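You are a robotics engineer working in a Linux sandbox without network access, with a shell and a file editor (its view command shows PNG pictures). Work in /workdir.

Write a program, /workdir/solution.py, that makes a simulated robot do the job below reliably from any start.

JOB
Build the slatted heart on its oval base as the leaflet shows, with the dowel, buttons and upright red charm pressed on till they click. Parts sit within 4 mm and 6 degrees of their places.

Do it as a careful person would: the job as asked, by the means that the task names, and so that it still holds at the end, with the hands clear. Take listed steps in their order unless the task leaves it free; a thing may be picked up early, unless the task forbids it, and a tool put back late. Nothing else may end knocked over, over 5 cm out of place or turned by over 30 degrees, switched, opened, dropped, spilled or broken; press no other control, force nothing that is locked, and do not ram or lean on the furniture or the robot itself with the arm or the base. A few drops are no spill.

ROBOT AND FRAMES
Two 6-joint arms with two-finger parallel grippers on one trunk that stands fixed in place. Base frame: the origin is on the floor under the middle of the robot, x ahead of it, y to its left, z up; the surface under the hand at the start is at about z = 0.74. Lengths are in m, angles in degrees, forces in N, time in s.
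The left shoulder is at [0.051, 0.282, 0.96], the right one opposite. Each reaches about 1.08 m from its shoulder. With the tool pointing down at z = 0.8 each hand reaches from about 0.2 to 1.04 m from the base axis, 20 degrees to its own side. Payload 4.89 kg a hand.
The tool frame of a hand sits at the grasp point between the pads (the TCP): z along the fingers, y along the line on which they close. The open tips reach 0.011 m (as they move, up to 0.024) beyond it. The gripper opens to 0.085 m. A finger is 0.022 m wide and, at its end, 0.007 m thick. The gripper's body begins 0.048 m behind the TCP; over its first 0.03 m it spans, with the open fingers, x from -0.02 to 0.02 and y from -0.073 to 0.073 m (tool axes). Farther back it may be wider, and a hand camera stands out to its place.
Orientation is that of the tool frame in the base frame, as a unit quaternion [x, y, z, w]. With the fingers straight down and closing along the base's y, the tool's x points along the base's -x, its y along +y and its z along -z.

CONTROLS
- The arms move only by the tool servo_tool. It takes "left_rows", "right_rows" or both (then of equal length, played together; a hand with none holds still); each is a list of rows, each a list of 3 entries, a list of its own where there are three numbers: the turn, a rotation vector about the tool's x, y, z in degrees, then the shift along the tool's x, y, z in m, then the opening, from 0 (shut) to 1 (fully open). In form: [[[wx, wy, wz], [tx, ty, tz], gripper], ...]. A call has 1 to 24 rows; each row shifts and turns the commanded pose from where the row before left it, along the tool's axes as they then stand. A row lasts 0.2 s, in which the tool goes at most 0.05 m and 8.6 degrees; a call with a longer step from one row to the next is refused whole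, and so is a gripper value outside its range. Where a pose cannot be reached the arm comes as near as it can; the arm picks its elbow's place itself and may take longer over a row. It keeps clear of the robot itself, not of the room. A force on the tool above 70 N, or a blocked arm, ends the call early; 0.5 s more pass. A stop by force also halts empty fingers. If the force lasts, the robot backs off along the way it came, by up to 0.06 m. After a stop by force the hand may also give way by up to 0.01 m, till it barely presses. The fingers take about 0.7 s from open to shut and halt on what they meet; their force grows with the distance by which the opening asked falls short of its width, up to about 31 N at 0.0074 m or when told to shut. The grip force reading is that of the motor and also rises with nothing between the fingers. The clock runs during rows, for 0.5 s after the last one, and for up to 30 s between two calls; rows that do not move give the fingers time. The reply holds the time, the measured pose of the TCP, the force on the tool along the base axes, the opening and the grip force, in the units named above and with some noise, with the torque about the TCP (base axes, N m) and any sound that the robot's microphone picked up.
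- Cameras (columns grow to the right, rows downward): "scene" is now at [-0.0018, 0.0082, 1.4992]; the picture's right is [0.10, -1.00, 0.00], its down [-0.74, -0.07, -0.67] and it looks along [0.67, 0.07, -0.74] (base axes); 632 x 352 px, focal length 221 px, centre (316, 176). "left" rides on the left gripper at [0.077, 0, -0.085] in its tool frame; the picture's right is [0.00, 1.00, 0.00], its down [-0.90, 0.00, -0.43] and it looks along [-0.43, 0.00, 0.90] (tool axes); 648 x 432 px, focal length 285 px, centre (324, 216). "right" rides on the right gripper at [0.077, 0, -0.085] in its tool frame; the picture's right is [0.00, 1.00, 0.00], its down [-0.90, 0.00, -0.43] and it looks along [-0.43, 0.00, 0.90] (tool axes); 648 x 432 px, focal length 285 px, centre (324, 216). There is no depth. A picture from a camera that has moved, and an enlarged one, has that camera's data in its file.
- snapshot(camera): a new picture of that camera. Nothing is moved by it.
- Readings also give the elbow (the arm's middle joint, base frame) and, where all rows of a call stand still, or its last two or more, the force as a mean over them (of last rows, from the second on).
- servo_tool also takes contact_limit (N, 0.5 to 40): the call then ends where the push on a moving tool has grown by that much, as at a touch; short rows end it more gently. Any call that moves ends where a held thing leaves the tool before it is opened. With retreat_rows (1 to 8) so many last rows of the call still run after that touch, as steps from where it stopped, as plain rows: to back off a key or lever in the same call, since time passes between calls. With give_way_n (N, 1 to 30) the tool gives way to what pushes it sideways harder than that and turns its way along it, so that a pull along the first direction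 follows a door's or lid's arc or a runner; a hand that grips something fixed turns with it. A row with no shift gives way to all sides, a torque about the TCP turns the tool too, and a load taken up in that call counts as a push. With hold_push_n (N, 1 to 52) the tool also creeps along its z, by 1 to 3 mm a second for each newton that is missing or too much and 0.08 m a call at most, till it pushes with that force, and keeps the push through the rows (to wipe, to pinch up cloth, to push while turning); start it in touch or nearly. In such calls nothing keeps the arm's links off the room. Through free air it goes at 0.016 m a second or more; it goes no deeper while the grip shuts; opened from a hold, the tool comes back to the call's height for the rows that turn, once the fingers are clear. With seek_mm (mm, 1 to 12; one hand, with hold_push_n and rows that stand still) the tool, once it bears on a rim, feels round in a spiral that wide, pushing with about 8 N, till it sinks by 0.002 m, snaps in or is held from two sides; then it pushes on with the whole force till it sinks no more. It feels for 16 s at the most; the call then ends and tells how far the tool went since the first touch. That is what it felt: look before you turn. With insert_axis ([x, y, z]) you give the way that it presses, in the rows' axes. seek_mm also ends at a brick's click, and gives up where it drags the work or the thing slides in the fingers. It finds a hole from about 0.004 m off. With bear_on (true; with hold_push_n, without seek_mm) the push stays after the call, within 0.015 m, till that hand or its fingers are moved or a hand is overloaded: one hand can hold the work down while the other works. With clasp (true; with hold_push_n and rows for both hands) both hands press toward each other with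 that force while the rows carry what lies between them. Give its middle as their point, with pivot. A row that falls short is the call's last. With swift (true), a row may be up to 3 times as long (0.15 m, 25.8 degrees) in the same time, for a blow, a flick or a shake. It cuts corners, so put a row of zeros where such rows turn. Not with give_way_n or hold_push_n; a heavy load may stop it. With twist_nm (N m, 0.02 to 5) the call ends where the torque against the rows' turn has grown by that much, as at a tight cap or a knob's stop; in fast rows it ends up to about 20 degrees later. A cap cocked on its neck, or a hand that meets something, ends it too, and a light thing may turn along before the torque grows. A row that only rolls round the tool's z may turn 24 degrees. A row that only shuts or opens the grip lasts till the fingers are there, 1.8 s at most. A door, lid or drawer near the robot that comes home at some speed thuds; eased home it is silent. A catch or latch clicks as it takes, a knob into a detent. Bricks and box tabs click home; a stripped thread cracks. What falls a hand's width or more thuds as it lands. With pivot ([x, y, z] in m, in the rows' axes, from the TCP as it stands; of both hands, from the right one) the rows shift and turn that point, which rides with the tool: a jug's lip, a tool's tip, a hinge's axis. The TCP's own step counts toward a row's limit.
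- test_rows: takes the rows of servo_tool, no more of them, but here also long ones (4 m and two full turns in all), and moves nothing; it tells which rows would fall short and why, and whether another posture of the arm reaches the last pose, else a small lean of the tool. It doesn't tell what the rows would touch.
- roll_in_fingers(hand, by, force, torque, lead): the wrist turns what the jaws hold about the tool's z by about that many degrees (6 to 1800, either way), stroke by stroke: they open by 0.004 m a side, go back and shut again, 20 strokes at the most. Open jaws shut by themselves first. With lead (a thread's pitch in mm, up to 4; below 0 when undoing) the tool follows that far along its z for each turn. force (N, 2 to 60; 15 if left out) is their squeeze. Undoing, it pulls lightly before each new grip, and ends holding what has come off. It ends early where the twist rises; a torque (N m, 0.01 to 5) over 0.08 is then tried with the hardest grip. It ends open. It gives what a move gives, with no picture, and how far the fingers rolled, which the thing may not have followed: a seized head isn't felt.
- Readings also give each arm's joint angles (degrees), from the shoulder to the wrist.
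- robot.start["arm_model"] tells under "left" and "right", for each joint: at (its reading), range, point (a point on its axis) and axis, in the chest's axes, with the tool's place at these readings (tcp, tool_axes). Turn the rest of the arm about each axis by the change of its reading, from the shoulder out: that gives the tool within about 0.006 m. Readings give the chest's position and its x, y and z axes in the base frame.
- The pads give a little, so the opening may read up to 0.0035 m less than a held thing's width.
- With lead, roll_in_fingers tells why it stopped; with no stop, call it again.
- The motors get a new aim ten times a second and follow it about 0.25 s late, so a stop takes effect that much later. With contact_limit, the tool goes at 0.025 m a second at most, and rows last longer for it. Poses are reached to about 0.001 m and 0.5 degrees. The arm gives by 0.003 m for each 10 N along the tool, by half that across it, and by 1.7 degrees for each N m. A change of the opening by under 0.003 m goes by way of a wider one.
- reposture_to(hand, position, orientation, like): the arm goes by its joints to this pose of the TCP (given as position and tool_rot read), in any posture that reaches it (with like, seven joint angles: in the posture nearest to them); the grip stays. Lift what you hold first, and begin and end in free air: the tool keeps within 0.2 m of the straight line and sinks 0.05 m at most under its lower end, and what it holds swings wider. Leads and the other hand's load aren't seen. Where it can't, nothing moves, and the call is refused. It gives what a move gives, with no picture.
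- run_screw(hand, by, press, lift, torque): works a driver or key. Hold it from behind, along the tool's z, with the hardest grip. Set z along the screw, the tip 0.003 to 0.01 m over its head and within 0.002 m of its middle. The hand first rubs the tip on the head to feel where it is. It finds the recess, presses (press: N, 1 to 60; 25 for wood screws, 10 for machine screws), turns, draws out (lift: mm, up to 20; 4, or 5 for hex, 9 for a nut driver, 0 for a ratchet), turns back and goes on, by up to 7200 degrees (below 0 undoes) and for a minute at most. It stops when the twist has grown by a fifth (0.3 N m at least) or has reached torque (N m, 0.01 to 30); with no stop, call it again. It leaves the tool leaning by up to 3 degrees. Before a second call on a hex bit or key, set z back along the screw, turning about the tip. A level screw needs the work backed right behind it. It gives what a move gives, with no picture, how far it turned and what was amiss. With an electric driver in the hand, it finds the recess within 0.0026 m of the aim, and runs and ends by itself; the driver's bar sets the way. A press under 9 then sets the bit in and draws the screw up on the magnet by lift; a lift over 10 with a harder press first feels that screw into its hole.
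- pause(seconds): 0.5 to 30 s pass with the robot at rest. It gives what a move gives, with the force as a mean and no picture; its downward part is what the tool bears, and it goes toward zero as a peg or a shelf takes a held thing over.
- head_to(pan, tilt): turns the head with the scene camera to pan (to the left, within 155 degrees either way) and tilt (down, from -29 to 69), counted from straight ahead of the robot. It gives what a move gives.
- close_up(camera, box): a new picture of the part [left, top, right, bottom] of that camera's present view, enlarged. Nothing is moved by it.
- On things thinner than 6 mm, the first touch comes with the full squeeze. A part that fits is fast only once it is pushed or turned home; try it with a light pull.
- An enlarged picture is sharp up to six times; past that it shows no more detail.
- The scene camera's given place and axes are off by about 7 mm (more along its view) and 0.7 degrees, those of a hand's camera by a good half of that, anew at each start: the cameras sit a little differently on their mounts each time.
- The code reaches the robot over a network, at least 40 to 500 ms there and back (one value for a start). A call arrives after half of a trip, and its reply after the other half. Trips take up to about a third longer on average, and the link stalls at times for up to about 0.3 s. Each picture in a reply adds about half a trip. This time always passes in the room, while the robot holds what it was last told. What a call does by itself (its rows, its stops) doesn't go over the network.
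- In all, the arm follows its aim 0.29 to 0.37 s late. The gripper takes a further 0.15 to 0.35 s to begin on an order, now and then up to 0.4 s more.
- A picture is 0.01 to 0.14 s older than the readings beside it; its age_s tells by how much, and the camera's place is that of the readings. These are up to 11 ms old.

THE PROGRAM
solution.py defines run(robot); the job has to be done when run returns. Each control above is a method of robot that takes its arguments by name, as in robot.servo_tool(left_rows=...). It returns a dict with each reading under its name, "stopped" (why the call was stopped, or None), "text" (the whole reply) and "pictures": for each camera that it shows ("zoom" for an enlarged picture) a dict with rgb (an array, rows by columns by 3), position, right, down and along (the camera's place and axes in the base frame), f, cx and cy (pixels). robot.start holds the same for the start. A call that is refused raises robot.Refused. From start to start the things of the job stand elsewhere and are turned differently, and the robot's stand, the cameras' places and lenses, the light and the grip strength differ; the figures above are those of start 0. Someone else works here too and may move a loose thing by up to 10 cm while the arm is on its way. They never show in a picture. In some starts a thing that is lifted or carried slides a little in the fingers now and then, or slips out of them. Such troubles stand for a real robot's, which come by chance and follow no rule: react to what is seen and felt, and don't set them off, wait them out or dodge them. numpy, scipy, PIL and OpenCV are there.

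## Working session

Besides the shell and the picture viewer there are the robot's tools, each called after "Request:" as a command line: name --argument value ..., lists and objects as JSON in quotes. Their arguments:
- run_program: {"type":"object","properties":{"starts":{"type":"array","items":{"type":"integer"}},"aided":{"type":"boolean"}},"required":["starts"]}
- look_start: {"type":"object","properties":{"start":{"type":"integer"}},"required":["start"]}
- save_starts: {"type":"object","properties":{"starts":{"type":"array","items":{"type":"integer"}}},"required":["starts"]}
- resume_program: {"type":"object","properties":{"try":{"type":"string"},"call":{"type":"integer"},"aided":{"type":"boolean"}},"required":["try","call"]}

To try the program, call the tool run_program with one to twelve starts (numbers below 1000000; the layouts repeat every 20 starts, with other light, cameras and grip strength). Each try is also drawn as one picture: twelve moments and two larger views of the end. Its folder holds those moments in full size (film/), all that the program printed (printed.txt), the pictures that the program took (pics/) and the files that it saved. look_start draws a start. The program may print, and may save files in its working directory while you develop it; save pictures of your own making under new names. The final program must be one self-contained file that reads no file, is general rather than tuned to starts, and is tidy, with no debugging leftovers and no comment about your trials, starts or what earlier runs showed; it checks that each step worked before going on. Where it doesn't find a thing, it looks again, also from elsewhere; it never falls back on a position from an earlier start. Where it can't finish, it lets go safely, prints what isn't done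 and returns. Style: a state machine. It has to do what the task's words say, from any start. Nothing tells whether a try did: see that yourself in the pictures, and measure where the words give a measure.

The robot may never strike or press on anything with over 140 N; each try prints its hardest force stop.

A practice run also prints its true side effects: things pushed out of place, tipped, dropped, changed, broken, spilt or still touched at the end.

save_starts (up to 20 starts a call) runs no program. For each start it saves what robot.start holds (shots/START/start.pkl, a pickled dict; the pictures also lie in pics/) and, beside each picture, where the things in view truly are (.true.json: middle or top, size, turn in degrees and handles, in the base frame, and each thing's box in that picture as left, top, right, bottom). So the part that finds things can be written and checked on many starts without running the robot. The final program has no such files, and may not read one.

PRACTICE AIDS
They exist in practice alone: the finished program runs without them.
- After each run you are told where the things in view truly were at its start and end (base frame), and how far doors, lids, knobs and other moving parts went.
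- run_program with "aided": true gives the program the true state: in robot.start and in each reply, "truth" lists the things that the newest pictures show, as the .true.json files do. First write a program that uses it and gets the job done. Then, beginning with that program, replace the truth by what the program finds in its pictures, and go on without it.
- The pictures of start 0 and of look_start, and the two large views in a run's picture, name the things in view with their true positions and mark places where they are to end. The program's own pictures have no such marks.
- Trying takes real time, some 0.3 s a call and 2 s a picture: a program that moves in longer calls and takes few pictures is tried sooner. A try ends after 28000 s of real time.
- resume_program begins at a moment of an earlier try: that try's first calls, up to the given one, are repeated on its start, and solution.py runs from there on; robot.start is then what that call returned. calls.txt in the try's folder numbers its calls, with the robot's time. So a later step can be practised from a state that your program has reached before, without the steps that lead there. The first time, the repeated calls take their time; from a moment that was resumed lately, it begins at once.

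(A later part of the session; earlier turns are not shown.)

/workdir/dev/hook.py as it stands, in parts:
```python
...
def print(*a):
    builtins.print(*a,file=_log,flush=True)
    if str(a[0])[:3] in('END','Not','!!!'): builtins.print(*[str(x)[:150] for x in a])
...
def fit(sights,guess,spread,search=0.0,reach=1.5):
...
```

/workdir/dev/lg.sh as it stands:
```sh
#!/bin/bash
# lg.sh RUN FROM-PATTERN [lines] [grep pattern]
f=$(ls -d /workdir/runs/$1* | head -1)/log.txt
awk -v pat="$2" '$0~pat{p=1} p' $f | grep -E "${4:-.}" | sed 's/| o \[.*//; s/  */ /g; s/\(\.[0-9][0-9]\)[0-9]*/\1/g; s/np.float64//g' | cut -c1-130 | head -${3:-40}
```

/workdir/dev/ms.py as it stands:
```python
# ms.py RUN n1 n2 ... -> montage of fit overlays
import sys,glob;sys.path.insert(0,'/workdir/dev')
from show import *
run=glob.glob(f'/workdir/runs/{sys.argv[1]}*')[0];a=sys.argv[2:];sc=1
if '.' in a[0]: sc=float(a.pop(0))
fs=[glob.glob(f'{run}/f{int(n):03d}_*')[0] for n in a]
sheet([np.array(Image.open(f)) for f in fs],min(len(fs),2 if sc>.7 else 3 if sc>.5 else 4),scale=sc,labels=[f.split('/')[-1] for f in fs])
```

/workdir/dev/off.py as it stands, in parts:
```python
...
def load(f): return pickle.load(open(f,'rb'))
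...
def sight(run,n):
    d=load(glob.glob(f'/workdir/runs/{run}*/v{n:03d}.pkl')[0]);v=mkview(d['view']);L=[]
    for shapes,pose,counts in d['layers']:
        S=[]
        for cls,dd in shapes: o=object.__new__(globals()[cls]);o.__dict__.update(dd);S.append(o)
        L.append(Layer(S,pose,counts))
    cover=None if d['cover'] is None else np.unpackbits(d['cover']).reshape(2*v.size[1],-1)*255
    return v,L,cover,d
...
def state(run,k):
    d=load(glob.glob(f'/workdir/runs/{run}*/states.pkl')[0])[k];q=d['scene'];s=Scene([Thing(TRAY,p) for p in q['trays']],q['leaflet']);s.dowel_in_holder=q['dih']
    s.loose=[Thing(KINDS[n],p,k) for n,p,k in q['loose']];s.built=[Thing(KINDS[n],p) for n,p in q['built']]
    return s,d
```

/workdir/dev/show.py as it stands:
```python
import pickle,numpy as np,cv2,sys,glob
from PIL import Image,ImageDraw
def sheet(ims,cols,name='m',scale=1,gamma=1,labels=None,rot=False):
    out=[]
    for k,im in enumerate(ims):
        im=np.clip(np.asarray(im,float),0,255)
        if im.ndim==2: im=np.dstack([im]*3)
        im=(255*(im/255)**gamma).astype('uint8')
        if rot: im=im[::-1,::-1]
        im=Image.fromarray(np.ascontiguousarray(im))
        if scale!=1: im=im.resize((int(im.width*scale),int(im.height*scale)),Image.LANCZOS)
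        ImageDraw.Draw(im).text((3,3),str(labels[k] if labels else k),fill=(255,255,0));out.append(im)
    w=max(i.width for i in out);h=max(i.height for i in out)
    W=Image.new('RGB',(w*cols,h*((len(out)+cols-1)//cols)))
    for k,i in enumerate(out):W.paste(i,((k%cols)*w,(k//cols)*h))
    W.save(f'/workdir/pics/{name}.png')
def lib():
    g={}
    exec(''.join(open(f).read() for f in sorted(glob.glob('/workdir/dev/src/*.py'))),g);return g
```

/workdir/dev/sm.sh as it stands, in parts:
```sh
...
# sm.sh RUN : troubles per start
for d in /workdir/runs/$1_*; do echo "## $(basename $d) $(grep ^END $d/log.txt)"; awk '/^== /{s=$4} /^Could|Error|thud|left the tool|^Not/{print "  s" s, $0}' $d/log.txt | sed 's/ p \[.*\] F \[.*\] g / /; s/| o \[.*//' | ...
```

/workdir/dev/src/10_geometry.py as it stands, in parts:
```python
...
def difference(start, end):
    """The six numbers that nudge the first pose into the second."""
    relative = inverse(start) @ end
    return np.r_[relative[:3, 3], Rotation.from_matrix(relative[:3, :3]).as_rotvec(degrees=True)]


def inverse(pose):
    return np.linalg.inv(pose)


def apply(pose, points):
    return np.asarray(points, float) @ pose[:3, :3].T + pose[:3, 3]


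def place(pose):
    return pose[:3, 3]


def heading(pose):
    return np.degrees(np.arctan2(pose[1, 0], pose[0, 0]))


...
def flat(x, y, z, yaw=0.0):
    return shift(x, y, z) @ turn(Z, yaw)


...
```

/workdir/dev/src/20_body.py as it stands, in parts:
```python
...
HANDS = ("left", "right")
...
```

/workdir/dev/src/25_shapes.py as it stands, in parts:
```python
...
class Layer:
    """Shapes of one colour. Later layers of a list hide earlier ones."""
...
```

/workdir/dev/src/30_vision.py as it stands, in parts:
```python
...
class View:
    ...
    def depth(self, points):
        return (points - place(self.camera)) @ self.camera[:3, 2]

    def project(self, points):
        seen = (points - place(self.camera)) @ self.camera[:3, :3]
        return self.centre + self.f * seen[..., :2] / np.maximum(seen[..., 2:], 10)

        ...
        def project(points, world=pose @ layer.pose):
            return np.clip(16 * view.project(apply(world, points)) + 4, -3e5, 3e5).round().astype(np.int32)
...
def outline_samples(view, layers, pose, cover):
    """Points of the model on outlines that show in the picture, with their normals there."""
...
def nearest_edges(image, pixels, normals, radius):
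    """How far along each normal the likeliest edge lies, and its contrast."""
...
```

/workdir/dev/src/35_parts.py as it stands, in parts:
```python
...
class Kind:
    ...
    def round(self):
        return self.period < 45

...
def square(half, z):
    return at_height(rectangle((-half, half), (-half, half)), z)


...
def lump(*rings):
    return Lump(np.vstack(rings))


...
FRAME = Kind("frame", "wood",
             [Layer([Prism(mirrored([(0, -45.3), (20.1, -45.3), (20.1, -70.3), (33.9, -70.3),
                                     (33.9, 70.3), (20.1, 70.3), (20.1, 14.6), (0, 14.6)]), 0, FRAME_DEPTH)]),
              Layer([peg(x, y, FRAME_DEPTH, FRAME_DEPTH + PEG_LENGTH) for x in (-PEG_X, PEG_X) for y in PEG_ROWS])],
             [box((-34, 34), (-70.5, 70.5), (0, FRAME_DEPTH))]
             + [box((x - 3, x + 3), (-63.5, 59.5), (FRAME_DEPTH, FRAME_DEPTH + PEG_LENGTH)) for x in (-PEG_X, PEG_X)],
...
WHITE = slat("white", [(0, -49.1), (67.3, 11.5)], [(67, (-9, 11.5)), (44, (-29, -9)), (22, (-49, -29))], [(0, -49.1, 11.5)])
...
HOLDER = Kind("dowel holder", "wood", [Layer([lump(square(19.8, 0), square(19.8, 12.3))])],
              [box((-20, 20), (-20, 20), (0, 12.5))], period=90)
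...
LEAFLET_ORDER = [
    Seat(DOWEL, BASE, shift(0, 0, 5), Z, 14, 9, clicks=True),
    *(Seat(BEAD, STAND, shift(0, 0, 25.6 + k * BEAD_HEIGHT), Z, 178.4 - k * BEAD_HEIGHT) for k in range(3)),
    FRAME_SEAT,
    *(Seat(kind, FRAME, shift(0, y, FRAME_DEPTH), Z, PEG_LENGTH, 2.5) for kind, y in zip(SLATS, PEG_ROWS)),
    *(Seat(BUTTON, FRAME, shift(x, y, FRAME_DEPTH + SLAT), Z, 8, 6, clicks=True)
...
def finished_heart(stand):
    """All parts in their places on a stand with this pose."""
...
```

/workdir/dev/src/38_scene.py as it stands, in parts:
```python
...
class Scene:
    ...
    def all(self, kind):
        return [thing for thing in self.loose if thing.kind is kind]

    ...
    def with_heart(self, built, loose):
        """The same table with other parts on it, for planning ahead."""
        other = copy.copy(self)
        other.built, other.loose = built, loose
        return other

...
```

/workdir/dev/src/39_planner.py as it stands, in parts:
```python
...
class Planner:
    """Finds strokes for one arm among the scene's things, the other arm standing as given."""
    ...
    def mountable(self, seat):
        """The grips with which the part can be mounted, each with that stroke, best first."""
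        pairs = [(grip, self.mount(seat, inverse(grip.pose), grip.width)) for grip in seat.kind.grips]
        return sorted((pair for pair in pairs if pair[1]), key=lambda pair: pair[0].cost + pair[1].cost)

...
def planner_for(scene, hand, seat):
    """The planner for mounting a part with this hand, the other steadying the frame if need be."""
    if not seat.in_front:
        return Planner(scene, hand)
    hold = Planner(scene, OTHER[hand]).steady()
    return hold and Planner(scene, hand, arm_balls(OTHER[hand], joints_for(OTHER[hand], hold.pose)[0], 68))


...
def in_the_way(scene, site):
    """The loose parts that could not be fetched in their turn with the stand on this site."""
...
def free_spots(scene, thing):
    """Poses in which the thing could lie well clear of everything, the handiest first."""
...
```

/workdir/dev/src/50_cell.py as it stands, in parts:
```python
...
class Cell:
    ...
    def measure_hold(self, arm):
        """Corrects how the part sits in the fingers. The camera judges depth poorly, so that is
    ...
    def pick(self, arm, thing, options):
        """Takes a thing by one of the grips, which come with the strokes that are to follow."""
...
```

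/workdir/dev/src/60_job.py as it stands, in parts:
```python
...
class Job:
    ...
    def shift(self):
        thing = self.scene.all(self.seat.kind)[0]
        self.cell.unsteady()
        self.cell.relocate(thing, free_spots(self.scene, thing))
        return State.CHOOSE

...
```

View /workdir/pics/m.png

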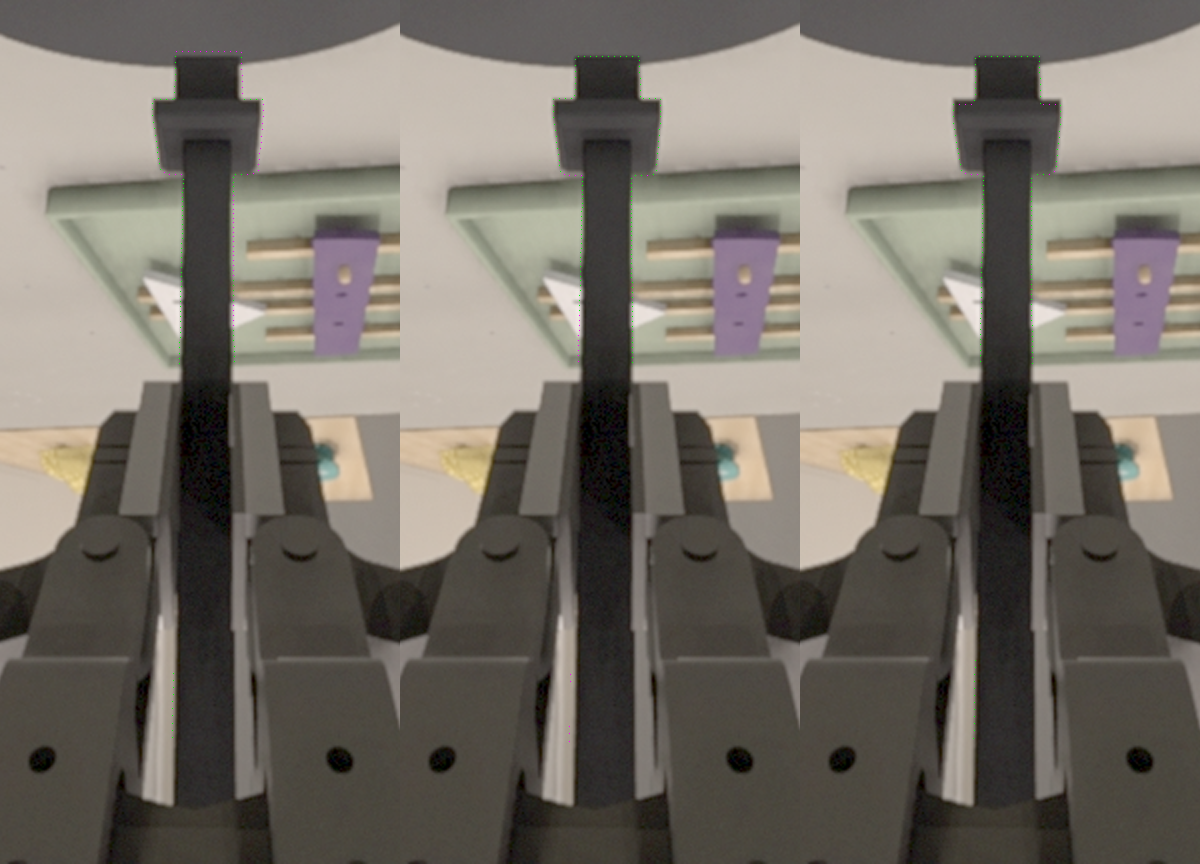

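```bash
cd /workdir; cat > /tmp/t.py <<'E'
exec(open('/workdir/dev/off.py').read())
from scipy.optimize import minimize
S=[]
for run in ('041_start0','041_start6','041_start3','041_start4','041_start5','041_start7','035_start9','035_start20'):
    n=int(sorted(glob.glob(f'/workdir/runs/{run}/f*measure_hold.jpg'))[0].split('/f')[-1][:3])
    S.append(sight(run,n))
def model(p,pose):
    rod,col,foot,z0,z1=p
    return [Layer([lump(square(foot, 0), square(foot, 14.5)),lump(square(rod, 20), square(rod, 150)),lump(square(rod, 150), square(rod, 197.7)),lump(square(col, z0), square(col, z1), square(col-1.9, z1+1.9))],pose)]
def ev(p,show=False):
    out=[]
    for v,L,c,d in S:
        M=model(p,L[0].pose);r=fit([(v,M,c)],d['guess'],(0.05,.5,3,.1,.02,.1))
        P,N=outline_samples(v,M,r.pose,c);px=v.project(apply(r.pose,P));m,cc=nearest_edges(cv2.GaussianBlur(v.rgb,(0,0),.9),px,N,3)
        Q=apply(inverse(L[0].pose),P);mm=m*v.depth(apply(r.pose,P))/v.f;side=np.abs(N[:,0])>.8;ok=cc>6
        g=[ok&side&(Q[:,2]>22)&(Q[:,2]<70),ok&side&(Q[:,2]>100),ok&side&(Q[:,2]>14.4)&(Q[:,2]<20.3)&(np.abs(Q[:,:2]).max(1)>8),ok&side&(Q[:,2]<14.4),ok&~side&(Q[:,2]<1),ok&~side&(np.abs(Q[:,2]-z0g)<.3),ok&~side&(Q[:,2]>16)]
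        r2=fit([(v,M,c)],r.pose,(0.05,.5,5,.1,5,.1))
        out.append([np.median(mm[k]) if k.any() else np.nan for k in g]+[r.support,r2.support,difference(d['guess'],r2.pose)[4]])
    print(np.array(out).round(2))
z0g=14.5
ev((4.95,10.9,6.9,14.5,18.3))
ev((4.85,10.65,6.75,14.5,18.3))
E
python3 /tmp/t.py;  dev/lg.sh 041_start4 "== choose step 5" 100 '^ #|Could|left|==|hold'
```

```text
[[-0.27 -0.3  -0.31 -0.04 -0.99 -0.02 -0.7   0.83  0.92 -3.33]
 [-0.11  0.01 -0.1  -0.03 -1.24 -0.22 -0.1   0.93  0.96 -2.52]
 [-0.05  0.07 -0.06 -0.04 -1.12 -0.05  0.78  0.91  0.92 -1.59]
 [-0.14 -0.11 -0.12 -0.02 -1.25 -0.14 -0.09  0.93  0.94 -1.96]
 [-0.12   nan -0.04 -0.03 -1.24 -0.23 -0.11  0.92  0.95 -2.71]
 [-0.04 -0.09 -0.01 -0.03 -1.2  -0.01  0.01  0.93  0.93 -0.07]
 [-0.2    nan -0.14 -0.05 -1.21 -0.08 -0.05  0.91  0.97 -3.27]
 [-0.24   nan -0.22 -0.25 -1.42 -0.4  -0.12  0.92  0.97 -3.52]]
[[-0.14 -0.31 -0.01 -0.06 -1.01  0.   -0.43  0.92  0.98 -2.02]
 [-0.04  0.04  0.12  0.13 -1.13 -0.   -0.02  0.93  0.93  0.74]
 [ 0.03  0.19  0.12  0.11 -0.    1.14  0.01  0.93  0.92  0.26]
 [-0.02 -0.07  0.1   0.12 -1.12  0.03  0.01  0.93  0.92  1.  ]
 [-0.02 -0.2   0.19  0.13 -1.11  0.02 -0.01  0.93  0.92  1.18]
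 [ 0.04 -0.04  0.22  0.13 -0.97  0.22  0.04  0.93  0.93  1.53]
 [-0.08  0.02  0.09  0.09 -1.13  0.07  0.05  0.93  0.93  0.19]
 [-0.12   nan -0.   -0.07 -1.2  -0.04 -0.13  0.92  0.96 -2.7 ]]
== choose step 5 #270 t465.2 cpu31
== shift step 5 #270 t465.2 cpu31
Could not lay a part where it can be gripped for mounting: the white slat is not where it was.
== recover step 5 #278 t485.1 cpu32
== choose step 5 #281 t490.5 cpu33
== shift step 5 #281 t490.5 cpu34
== choose step 5 #304 t529.1 cpu35
== fetch step 5 #304 t529.1 cpu35
Could not pick the next part up: the white slat is not where it was.
== recover step 5 #330 t577.2 cpu37
== choose step 5 #332 t579.8 cpu37
== fetch step 5 #332 t579.8 cpu38
Could not pick the next part up: the white slat is not where it was.
== recover step 5 #338 t591.0 cpu38
== choose step 5 #340 t593.6 cpu39
== fetch step 5 #340 t593.6 cpu39
Could not pick the next part up: the white slat is not where it was.
== recover step 5 #349 t610.4 cpu39
== choose step 5 #351 t613.2 cpu40
== fetch step 5 #351 t613.2 cpu40
Could not pick the next part up: the white slat is not where it was.
== recover step 5 #363 t632.6 cpu41
== choose step 5 #365 t635.2 cpu41
== fetch step 5 #365 t635.2 cpu42
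== mount step 5 #377 t653.6 cpu42
Could not put it in its place: the arm fell short of its aim.
== recover step 5 #383 t668.7 cpu43
 #384 t677.2 r n24 p [ 373.1 390.6 1073.4] F [0.4, 0.3, -1.0] g 0.04 thud STOP row 23 the held thing left the tool; the commanded 
Could not get free after a setback: the white slat is not where it was.
== recover step 5 #384 t677.2 cpu47
== choose step 5 #388 t683.3 cpu47
== shift step 5 #388 t683.3 cpu48
Could not lay a part where it can be gripped for mounting: the white slat is not where it was.
== recover step 5 #394 t699.8 cpu49
== choose step 5 #421 t743.4 cpu55
Could not decide what comes next: the white slat is not where it was.
== give_up step 5 #421 t743.4 cpu55
```

```bash
cd /workdir; dev/lg.sh 041_start4 "== choose step 5" 75 'fit|^ #|== (shift|fetch|mount)' | awk '{k=$2; if ($1 ~ /^fit/ && k==last) next; last=k; print}'
```

```text
== shift step 5 #270 t465.2 cpu31
 fit109 #273 locate s0.98 d [ 2.8 -2.02 0. -0. -0. -0.66] at [904. 342.6 753. ]
== shift step 5 #281 t490.5 cpu34
 fit110 #284 locate s0.89 d [-0.22 0.18 0. -0. -0. -0.66] at [904.1 342.7 753. ]
== fetch step 5 #304 t529.1 cpu35
 fit111 #308 locate s1.00 d [-0.61 0.35 -0. 0. 0. -0.39] at [687. 11.9 740. ]
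 fit112 #320 locate s0.89 d [ 0.7 0.04 0. -0. -0. -0.41] at [682.7 194.7 740. ]
== fetch step 5 #332 t579.8 cpu38
 fit113 #334 locate s0.48 d [ 4.18 -5.26 -0. -0. 0. -0.12] at [686.8 189.4 740. ]
== fetch step 5 #340 t593.6 cpu39
 fit118 #342 locate s0.68 d [ 2.28 -1.88 -0. 0. 0. -0.01] at [689.3 187.9 740. ]
== fetch step 5 #351 t613.2 cpu40
 fit121 #353 locate s0.46 d [ 2.66 -0.57 -0. -0. 0. 1.26] at [687.6 187.2 740. ]
== fetch step 5 #365 t635.2 cpu42
 fit126 #367 locate s0.47 d [ 0.76 -2.81 -0. -0. 0. 1.27] at [688.8 185. 740. ]
== mount step 5 #377 t653.6 cpu42
== shift step 5 #388 t683.3 cpu48
 fit131 #394 locate s0.28 d [ 8.95 -9.4 0. -0. 0. 0. ] at [611.5 693. 740. ]
```

```bash
cd /workdir; dev/lg.sh 041_start4 "== choose step 5" 30 '^ +#|Could' | cut -c1-100; python3 dev/ms.py 041_start4 0.6 109 110 112 113 118 126
```

```text
 #277 t483.6 l n12 p [884.6 343.8 777. ] F [-0.2, 0.2, 0.1] g 0.07 
Could not lay a part where it can be gripped for mounting: the white slat is not where it was.
 #291 t508.3 l n12 p [885.1 346.3 773.4] F [0.3, -0.1, 0.1] g 0.07 
 #301 t525.2 l n9 p [683.5 176.1 760.4] F [-0.1, -0.7, 1.1] g 0.06 
 #313 t546.2 l n9 p [ 694.7 11.8 1001.9] F [0.1, -0.5, -0.7] g 0.08 
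 #327 t571.0 r n12 p [676.1 177.5 761.7] F [-0.1, 0.7, -0.3] g 0.07 
Could not pick the next part up: the white slat is not where it was.
 #337 t589.2 r n11 p [679.5 172.8 764.7] F [0.3, 0.1, 0.3] g 0.07 
Could not pick the next part up: the white slat is not where it was.
 #346 t604.5 r n12 p [677.6 170.5 762.5] F [-0.9, 0.5, -0.5] g 0.07 
Could not pick the next part up: the white slat is not where it was.
 #360 t627.5 r n12 p [681.8 168.2 764.3] F [0.0, 0.1, 0.5] g 0.07 
Could not pick the next part up: the white slat is not where it was.
 #374 t649.6 r n12 p [684.3 166.2 761.8] F [1.1, 0.0, 0.5] g 0.07 
Could not put it in its place: the arm fell short of its aim.
 #384 t677.2 r n24 p [ 373.1 390.6 1073.4] F [0.4, 0.3, -1.0] g 0.04 thud STOP row 23 the held thing
Could not get free after a setback: the white slat is not where it was.
Could not lay a part where it can be gripped for mounting: the white slat is not where it was.
Could not decide what comes next: the white slat is not where it was.
```

View /workdir/pics/m.png

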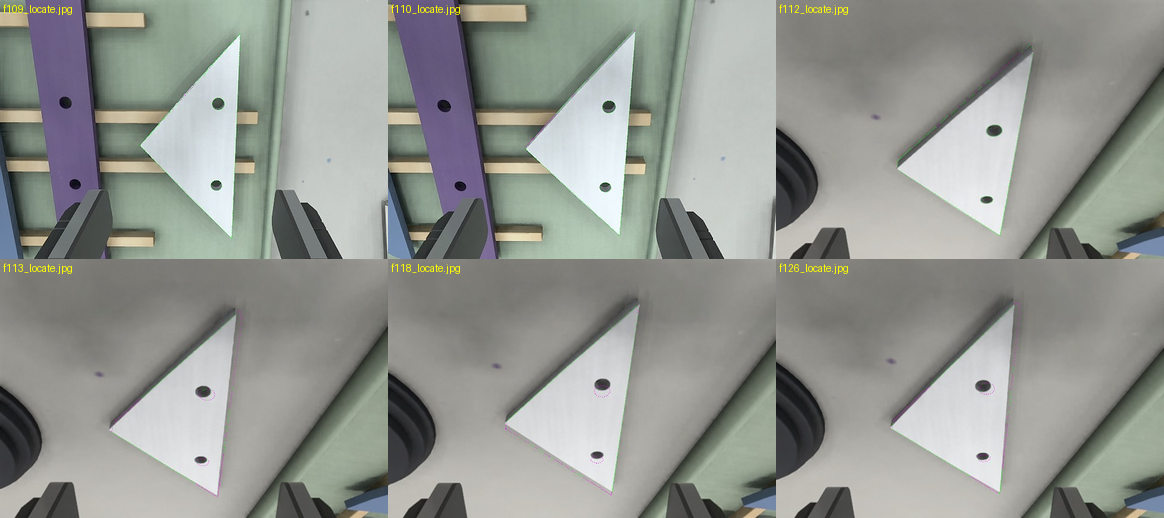

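```bash
cd /workdir; for r in 041_start3 041_start6 035_start9 035_start20; do for s in 5 6 7 8; do awk -v pat="== mount step $s" '$0~pat{p=1} p' runs/$r/log.txt | grep -m1 '^   #' | grep -o ' g [0-9.]*' | tr '\n' ' '; done; echo; done; ls runs/041_start4/film; cat > /tmp/t.py <<'E'
exec(open('/workdir/dev/off.py').read())
for n in (112,113,118,121,126):
    v,L,c,d=sight('041_start4',n)
    r=max((fit([(v,L,c)],d['pose']@shift(0,0,z),(8,8,8,6,6,4),12) for z in (0,4,8)),key=lambda r:r.support);print(n,r.support,difference(flat(*place(d['pose']),heading(d['pose'])),r.pose),place(r.pose))
s,d=state('041_start4',-4)
for t in s.loose: print(t.kind.name,place(t.pose))
E
python3 /tmp/t.py
```

```text
 g 0.0609  g 0.0274  g 0.0308  g 0.0528 
 g 0.0607  g 0.0277  g 0.031  g 0.0424 
 g 0.0605  g 0.0273  g 0.031  g 0.0527 
 g 0.0608  g 0.0276  g 0.0308  g 0.053 
00_0s.png
01_24s.png
02_62s.png
03_88s.png
04_122s.png
05_178s.png
06_223s.png
07_315s.png
08_397s.png
09_491s.png
10_677s.png
11_744s.png
112 0.8947368421052632 [-0.53 -0.1   0.47 -0.1   0.03  0.02] [682.15 194.61 740.48]
113 0.8622950819672132 [ 4.06 -0.91 -3.27  0.14  0.21  0.77] [690.86 188.46 736.73]
118 0.8653846153846154 [ 1.65  0.62 -3.1   0.3   0.32  0.07] [690.91 188.49 736.9 ]
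121 0.928125 [-1.95 -1.31  0.1  -0.16 -0.    1.02] [685.72 185.89 740.1 ]
126 0.8814102564102564 [ 3.85 -0.59 -3.27 -0.05  0.04  1.  ] [692.64 184.66 736.73]
button [ 603.91 -244.5   740.  ]
button [ 644.68 -361.54  745.  ]
button [ 735.11 -326.71  745.  ]
button [ 854.8  -398.47  740.  ]
button [ 898.18 -262.39  745.  ]
button [ 681.97 -289.33  745.  ]
black slat [679.06 395.42 753.  ]
blue slat [753.11 375.33 753.  ]
charm [1035.26 -376.    740.  ]
button [ 769.97 -289.33  745.  ]
dowel holder [ 901.48 -342.15  745.  ]
purple slat [812.77 362.95 753.  ]
white slat [684.98 187.81 740.  ]
button [955.4  -13.56 740.  ]
```

```bash
cd /workdir; cat dev/pl1.py; ls shots | wc -l; ls shots/0 shots/0/pics; ls dev
```

```text
exec(open('/workdir/dev/off.py').read())
KN={k.name:k for k in (*PARTS,HOLDER,DOWEL)}
def scene_of(d):
    sc=Scene([Thing(TRAY,p) for p in d['trays']],d['leaflet']);sc.loose=[Thing(KN[n],p) for n,p in d['loose']];return sc
SCN={st:scene_of(d) for st,d in load('dev/scenes.pkl').items()}
if __name__=='__main__' and 'pl1' in sys.argv[0]:
  for st,sc in SCN.items():
    t=time.time()
    sc.loose.append(Thing(DOWEL,sc.all(HOLDER)[0].pose));seat=LEAFLET_ORDER[0];o=[]
    for h in HANDS:
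        p=Planner(sc,h);pl=p.fetch(sc.all(DOWEL)[0],p.mountable(seat));o.append(pl and round(pl.cost))
    base=sc.all(BASE)[0]
    try: site=choose_site(sc,base)
    except Trouble: print(st,o,'no site',sc.low,time.time()-t);continue
    print(st,'dowel',o,'site',place(site)[:2].round(),round(heading(site)),'low',sc.low.round(),round(time.time()-t,1),end=' ')
    whole=finished_heart(site);loose=[t for t in sc.loose if t.kind not in(BASE,DOWEL)];bad=[];t=time.time()
    for n,hand in((1,'right'),(4,'right'),(5,'left'),(6,'left'),(7,'left'),(8,'left'),(15,'right'),(17,'right')):
        seat=LEAFLET_ORDER[n];p=planner_for(sc.with_heart(whole[:n],loose),hand,seat);m=p.mountable(seat)
        for th in sc.all(seat.kind):
            pl=p.fetch(th,m)
            if not pl: bad.append(f'{th.kind.name}{(place(th.pose)-place(site))[:2].round().astype(int)}')
    print(*bad,round(time.time()-t,1))
60
shots/0:
pics
start.pkl

shots/0/pics:
000_left.json
000_left.png
000_left.true.json
000_right.json
000_right.png
000_right.true.json
000_scene.json
000_scene.png
000_scene.true.json
ba1.py
ba2.py
build.sh
cal_ba.pkl
col1.py
d1.py
d2.py
det1.py
det2.py
det3.py
det4.py
e1.py
e10.py
e2.py
e3.py
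e4.py
e5.py
e6.py
e7.py
e8.py
e9.py
ed.py
fing1.py
fing2.py
fing3.pkl
fing3.py
fing4.py
help.py
hook.py
kin.py
lg.sh
lib0.py
lib1.py
meas1.py
meas2.py
meas3.py
mont.py
mounts.pkl
ms.py
off.py
pf1.py
pf2.py
pf3.py
pfit.py
pl1.py
pl2.py
res.py
scenes.pkl
show.py
sm.sh
src
sv.py
truth_table.py
vlib.py
x1.py
x2.py
```

```bash
cd /workdir; cat > /tmp/t.py <<'E'
exec(open('/workdir/dev/off.py').read())
L=load('runs/041_start4/states.pkl');k=[i for i,d in enumerate(L) if d['step']==5][0]
s,d=state('041_start4',k);seat=LEAFLET_ORDER[5]
print(place(s.built[0].pose),heading(s.built[0].pose))
for h in HANDS:
    p=planner_for(s,h,seat);m=p.mountable(seat) if p else None
    print(h,bool(p),m and len(m), m and [bool(p.pick(s.all(WHITE)[0],g)) for g,_ in m])
    print([bool(Planner(s,h).pick(s.all(WHITE)[0],g)) for g in WHITE.grips])
for run in ('041_start5','041_start7'):
    s,d=state(run,-1);print(run,place(d['site']),heading(d['site']),s.low,s.high)
    for t in in_the_way(s,d['site']):
        sp=free_spots(s.with_heart(finished_heart(d['site']),s.loose),t)
        print(t.kind.name,place(t.pose),heading(t.pose),len(sp),[[bool(Planner(s,h).pick(t,g)) for g in t.kind.grips].count(True) for h in HANDS])
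for run in ('041_start1','041_start2'):
    s,d=state(run,0);print(run,s.low,[(t.kind.name,place(t.pose).round(),round(t.quality,2)) for t in s.loose if t.kind in(HOLDER,FRAME)])
E
python3 /tmp/t.py; dev/lg.sh 041_start6 "== fetch step 8" 70 '^ +#|Could|fit' | awk '{k=$2; if ($1 ~ /^fit/ && k==last) next; last=k; print}' | head -32
```

```text
[686.66  11.31 740.  ] -89.46172675967573
left False None None
[False, False, True, False, False, False, True, False, False, False, True, False, False, True, True, True, True, True, True, True, True, True, True, True]
right True 24 [False, False, False, False, False, False, False, False, False, False, False, False, False, False, False, False, False, False, False, False, False, False, False, False]
[False, False, False, False, False, False, False, False, False, False, False, False, False, False, False, False, False, False, False, False, False, False, False, False]
041_start5 [ 547.62 -138.21  740.  ] -89.99999999999999 [ 372.62 -534.11] [698.41 329.42]
purple slat [505.4   25.83 740.  ] 180.0 116 [0, 0]
bead [ 504.74 -138.88  740.  ] 0.0 120 [4, 4]
041_start7 [641.12  50.84 740.  ] -89.99999999999999 [ 526.12 -384.98] [868.3  494.59]
frame [ 714.58 -154.99  745.  ] 84.0 28 [0, 0]
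bead [550.92  13.4  740.  ] 0.0 136 [4, 4]
button [599.98  61.08 740.  ] 0.0 173 [10, 10]
button [665.5   -7.75 740.  ] 0.0 173 [10, 10]
button [662.93  38.96 740.  ] 0.0 173 [10, 10]
041_start1 [ 245.36 -435.49] [('dowel holder', array([ 205., -439.,  740.]), np.float32(0.8)), ('frame', array([322., -74., 740.]), np.float32(0.94))]
041_start2 [ 247.92 -435.56] [('frame', array([569.,  17., 740.]), np.float32(0.94)), ('dowel holder', array([ 205., -160.,  740.]), np.float32(0.84))]
 fit131 #337 locate s0.93 d [-1.32 1.15 0. -0. 0. 2.77] at [637.5 322.4 753. ]
 #344 t598.7 l n12 p [647.5 372.9 770. ] F [-0.4, 0.3, -0.8] g 0.06 
 #348 t605.8 l n20 p [654.5 151.1 838. ] F [0.9, 2.5, -0.3] g 0.04 STOP row 8 ( the held thing left the tool; the commanded pose i
Could not put it in its place: the black slat is not where it was.
 fit132 #352 locate s0.66 d [-0.38 -0.14 0. 0. 0. 2.05] at [671. 250.3 753. ]
 #356 t623.3 l n12 p [669.5 260.3 780.1] F [-0.4, -0.2, -0.2] g 0.04 
Could not pick the next part up: the black slat is not where it was.
 fit137 #363 locate s0.40 d [-4.98 2.04 -0. -0. -0. 1.77] at [673.9 254.8 753. ]
Could not pick the next part up: the black slat is not where it was.
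 fit142 #367 locate s0.40 d [ 1.1 -1.27 0. 0. -0. -1.26] at [677.1 254.8 753. ]
 #374 t659.1 l n12 p [681.5 202.6 769.2] F [-0.1, -1.3, 0.9] g 0.06 
 fit147 #380 measure_hold s0.61 d [-0.58 -0.47 -0. -0.03 -0.52 -0.05] at [ 607.9 -84. 1015.3]
 fit152 #381 measure_host s0.64 d [ 0.37 -0.35 0.29 0.26 0.58 -0.21] at [682.4 -32.4 953.2]
 fit157 #382 measure_host s0.81 d [-0.18 0.72 -0. 0. -0. -0. ] at [682.5 -32.3 953.8]
 #388 t681.5 l n11 p [ 642.3 -85.9 1017. ] F [-0.4, -0.3, -1.7] g 0.05 
 #395 t692.7 l n9 p [ 633.9 -33.5 1007.6] F [-1.1, 0.0, 0.4] g 0.0 
 fit158 #401 misfit s0.89 d [-0.85 -0.37 -0.95 -0.03 -0.29 0.24] at [ 665.1 -32.2 1009.8]
misfit ((1.32), (0.37)) False
 fit159 #403 locate s0.99 d [-0.22 0.24 0. 0. 0. 0. ] at [565.5 15.7 740. ]
 #407 t718.2 l n7 p [563.2 15.5 766. ] F [0.0, 1.0, 0.0] g 0.02 
 fit160 #412 measure_hold s0.99 d [ 0.15 0. -0.02 0. 0.1 -0. ] at [ 600.4 -7.9 1006.2]
 fit161 #413 measure_host s0.84 d [ 0.22 -0.93 -0.67 -0.18 -0.76 0.28] at [683.2 -32.5 952.9]
 fit166 #414 measure_host s0.85 d [ 0.05 0.9 0. 0. 0. -0. ] at [683.2 -32.5 953.8]
 #419 t735.6 l n13 p [ 631.4 -6.1 1009.4] F [-0.6, 0.3, -2.9] g 0.01 
 #420 t737.4 l n5 p [ 632.9 -5.5 1009. ] F [-1.9, -1.7, -2.1] g 0.01 snap 
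 fit167 #424 misfit s1.00 d [-0.38 -0.67 1.28 0.03 0.01 0. ] at [ 657.4 -5.5 1009.5]
misfit ((1.49), (0.03)) True
 fit168 #426 locate s0.96 d [ 0.18 -0.13 0. -0. 0. -0. ] at [ 539.6 -275.9 740. ]
 #433 t762.2 l n7 p [ 538.9 -276.6 765.8] F [0.1, 0.2, 0.2] g 0.02 
 fit169 #438 measure_hold s1.00 d [-0.24 -0. -0.01 0. 0.08 -0. ] at [ 603.5 -59.6 1010.5]
 fit170 #439 measure_host s0.77 d [-0.31 -0.63 0.22 0.72 -0.53 -0.02] at [683. -32.2 953.2]
 fit175 #440 measure_host s0.83 d [ 0.15 0.49 0. 0. 0. -0. ] at [683. -32.3 953.7]
```

```bash
cd /workdir; for s in 0 3 5 6; do ls -l --time-style=full-iso runs/041_start$s/{solution.py,film.png,log.txt} runs/041_start$s/pics/* | awk '{print $7}' | sort | sed -n '1p;$p' | cut -c1-8 | tr '\n' ' '; echo; done; du -sh runs; df -h /workdir | tail -1; dev/lg.sh 041_start6 "== fetch step 4" 12 | cut -c1-110;  dev/lg.sh 041_start4 "== arrange" 30 | cut -c1-110 | grep -B6 -A6 Could; for s in 3 6; do grep -E "misfit \(|^stopped" runs/041_start$s/log.txt | sed 's/np.float64//g; s/\(\.[0-9]\)[0-9]*/\1/g; s/misfit//; s/[()]//g' | tr '\n' ';'; echo; done
```

```text
00:00:00 01:42:18 
00:00:00 01:59:16 
00:00:00 01:37:00 
00:00:00 01:57:58 
2.0G	runs
/dev/vda        252G  3.6G   78G   5% /
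== fetch step 4 #187 t319.5 cpu19
 fit70 #190 locate s0.76 d [ 0.28 0.25 -0. -0. 0.01 1.73] at [674.1 -32.9 740. ]
 fit71 #190 locate s0.75 d [-0.01 0. -0. -0. 0.01 -0.01] at [674.1 -32.8 740. ]
 fit72 #190 locate s0.76 d [ 0.28 0.25 -0. -0. 0.01 1.73] at [674.1 -32.9 740. ]
 fit73 #190 locate s0.75 d [-0.01 0. -0. -0. 0.01 -0.01] at [674.1 -32.8 740. ]
 fit74 #190 locate s0.76 d [ 0.28 0.25 -0. -0. 0.01 1.73] at [674.1 -32.9 740. ]
 fit75 #192 locate s0.00 d [ 0. 0. 0. 0. 0. -0.] at [ 807.7 -253.1 745. ]
 fit76 #192 locate s0.00 d [ 0. 0. 0. 0. 0. -0.] at [ 807.7 -253.1 745. ]
 fit77 #192 locate s0.00 d [ 0. 0. 0. 0. 0. -0.] at [ 807.7 -253.1 745. ]
 fit78 #192 locate s0.00 d [ 0. 0. 0. 0. 0. -0.] at [ 807.7 -253.1 745. ]
 fit79 #192 locate s0.00 d [ 0. 0. 0. 0. 0. -0.] at [ 807.7 -253.1 745. ]
Could not pick the next part up: the frame is not where it was.
 #100 t160.7 r n9 p [ 680.3 -290. 769.3] F [-1.2, 0.2, 3.5] g 0.01 
 fit18 #106 locate s0.00 d [-3.17 17.35 -0. -0. -0. 0. ] at [689.6 112.3 740. ]
 fit19 #106 locate s0.00 d [-0.5 3.28 -0. -0. 0. -0. ] at [689.1 115.6 740. ]
 fit20 #106 locate s0.00 d [-0. -1.01 0. 0. -0. -0. ] at [692.8 94. 740. ]
 fit21 #106 locate s0.00 d [ 0.64 0.3 -0. -0. 0. -0. ] at [690.3 112.6 740. ]
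 fit22 #106 locate s0.00 d [-0.05 -1.09 0. 0. -0. -0. ] at [692.7 93.9 740. ]
Could not make room and set the stand where both arms can work on it: the button is not where it was.
== recover step 1 #106 t174.3 cpu18
== choose step 1 #108 t178.1 cpu19
== arrange step 1 #108 t178.1 cpu19
 fit23 #110 locate s1.00 d [-0.22 -0.71 0. 0. -0. 0. ] at [707.3 143.2 740. ]
 #113 t191.0 l n7 p [707.3 148. 768.4] F [-0.5, 0.1, -0.8] g 0.02 
 #123 t208.2 l n9 p [ 766.1 -285. 773.2] F [1.1, -0.1, 0.7] g 0.01 
 1.5, 0.0 True; 0.2, 0.2 False; 1.3, 0.2 False;stopped 131.5; 1.7, 0.3 False; 1.1, 0.0 False; 0.6, 0.0 False; 1.2, 0.1 False; 0.7, 0.2 False; 0.6, 0.1 False; 0.5, 0.0 True; 1.0, 0.0 True; 0.6, 0.0 True; 0.7, 0.0 True;stopped 4.6; 5.0, 0.1 True;stopped 5.4; 3.2, 0.1 True; 2.0, 0.3 True;stopped 4.8; 8.9, 0.3 True;
stopped 12.5; 2.1, 0.1 True; 1.7, 0.2 False;stopped 153.2; 2.1, 0.2 False;stopped 131.4; 0.6, 0.5 False;stopped 35.3; 1.4, 0.1 False; 2.8, 0.2 False; 1.2, 0.0 False; 0.9, 0.2 False; 1.3, 0.3 False; 1.4, 0.0 True; 0.6, 0.1 True; 1.8, 0.0 True; 0.6, 0.0 True; 0.8, 0.0 True; 0.4, 0.0 True; 1.5, 0.1 True; 3.0, 0.2 True; 0.5, 0.5 True;
```

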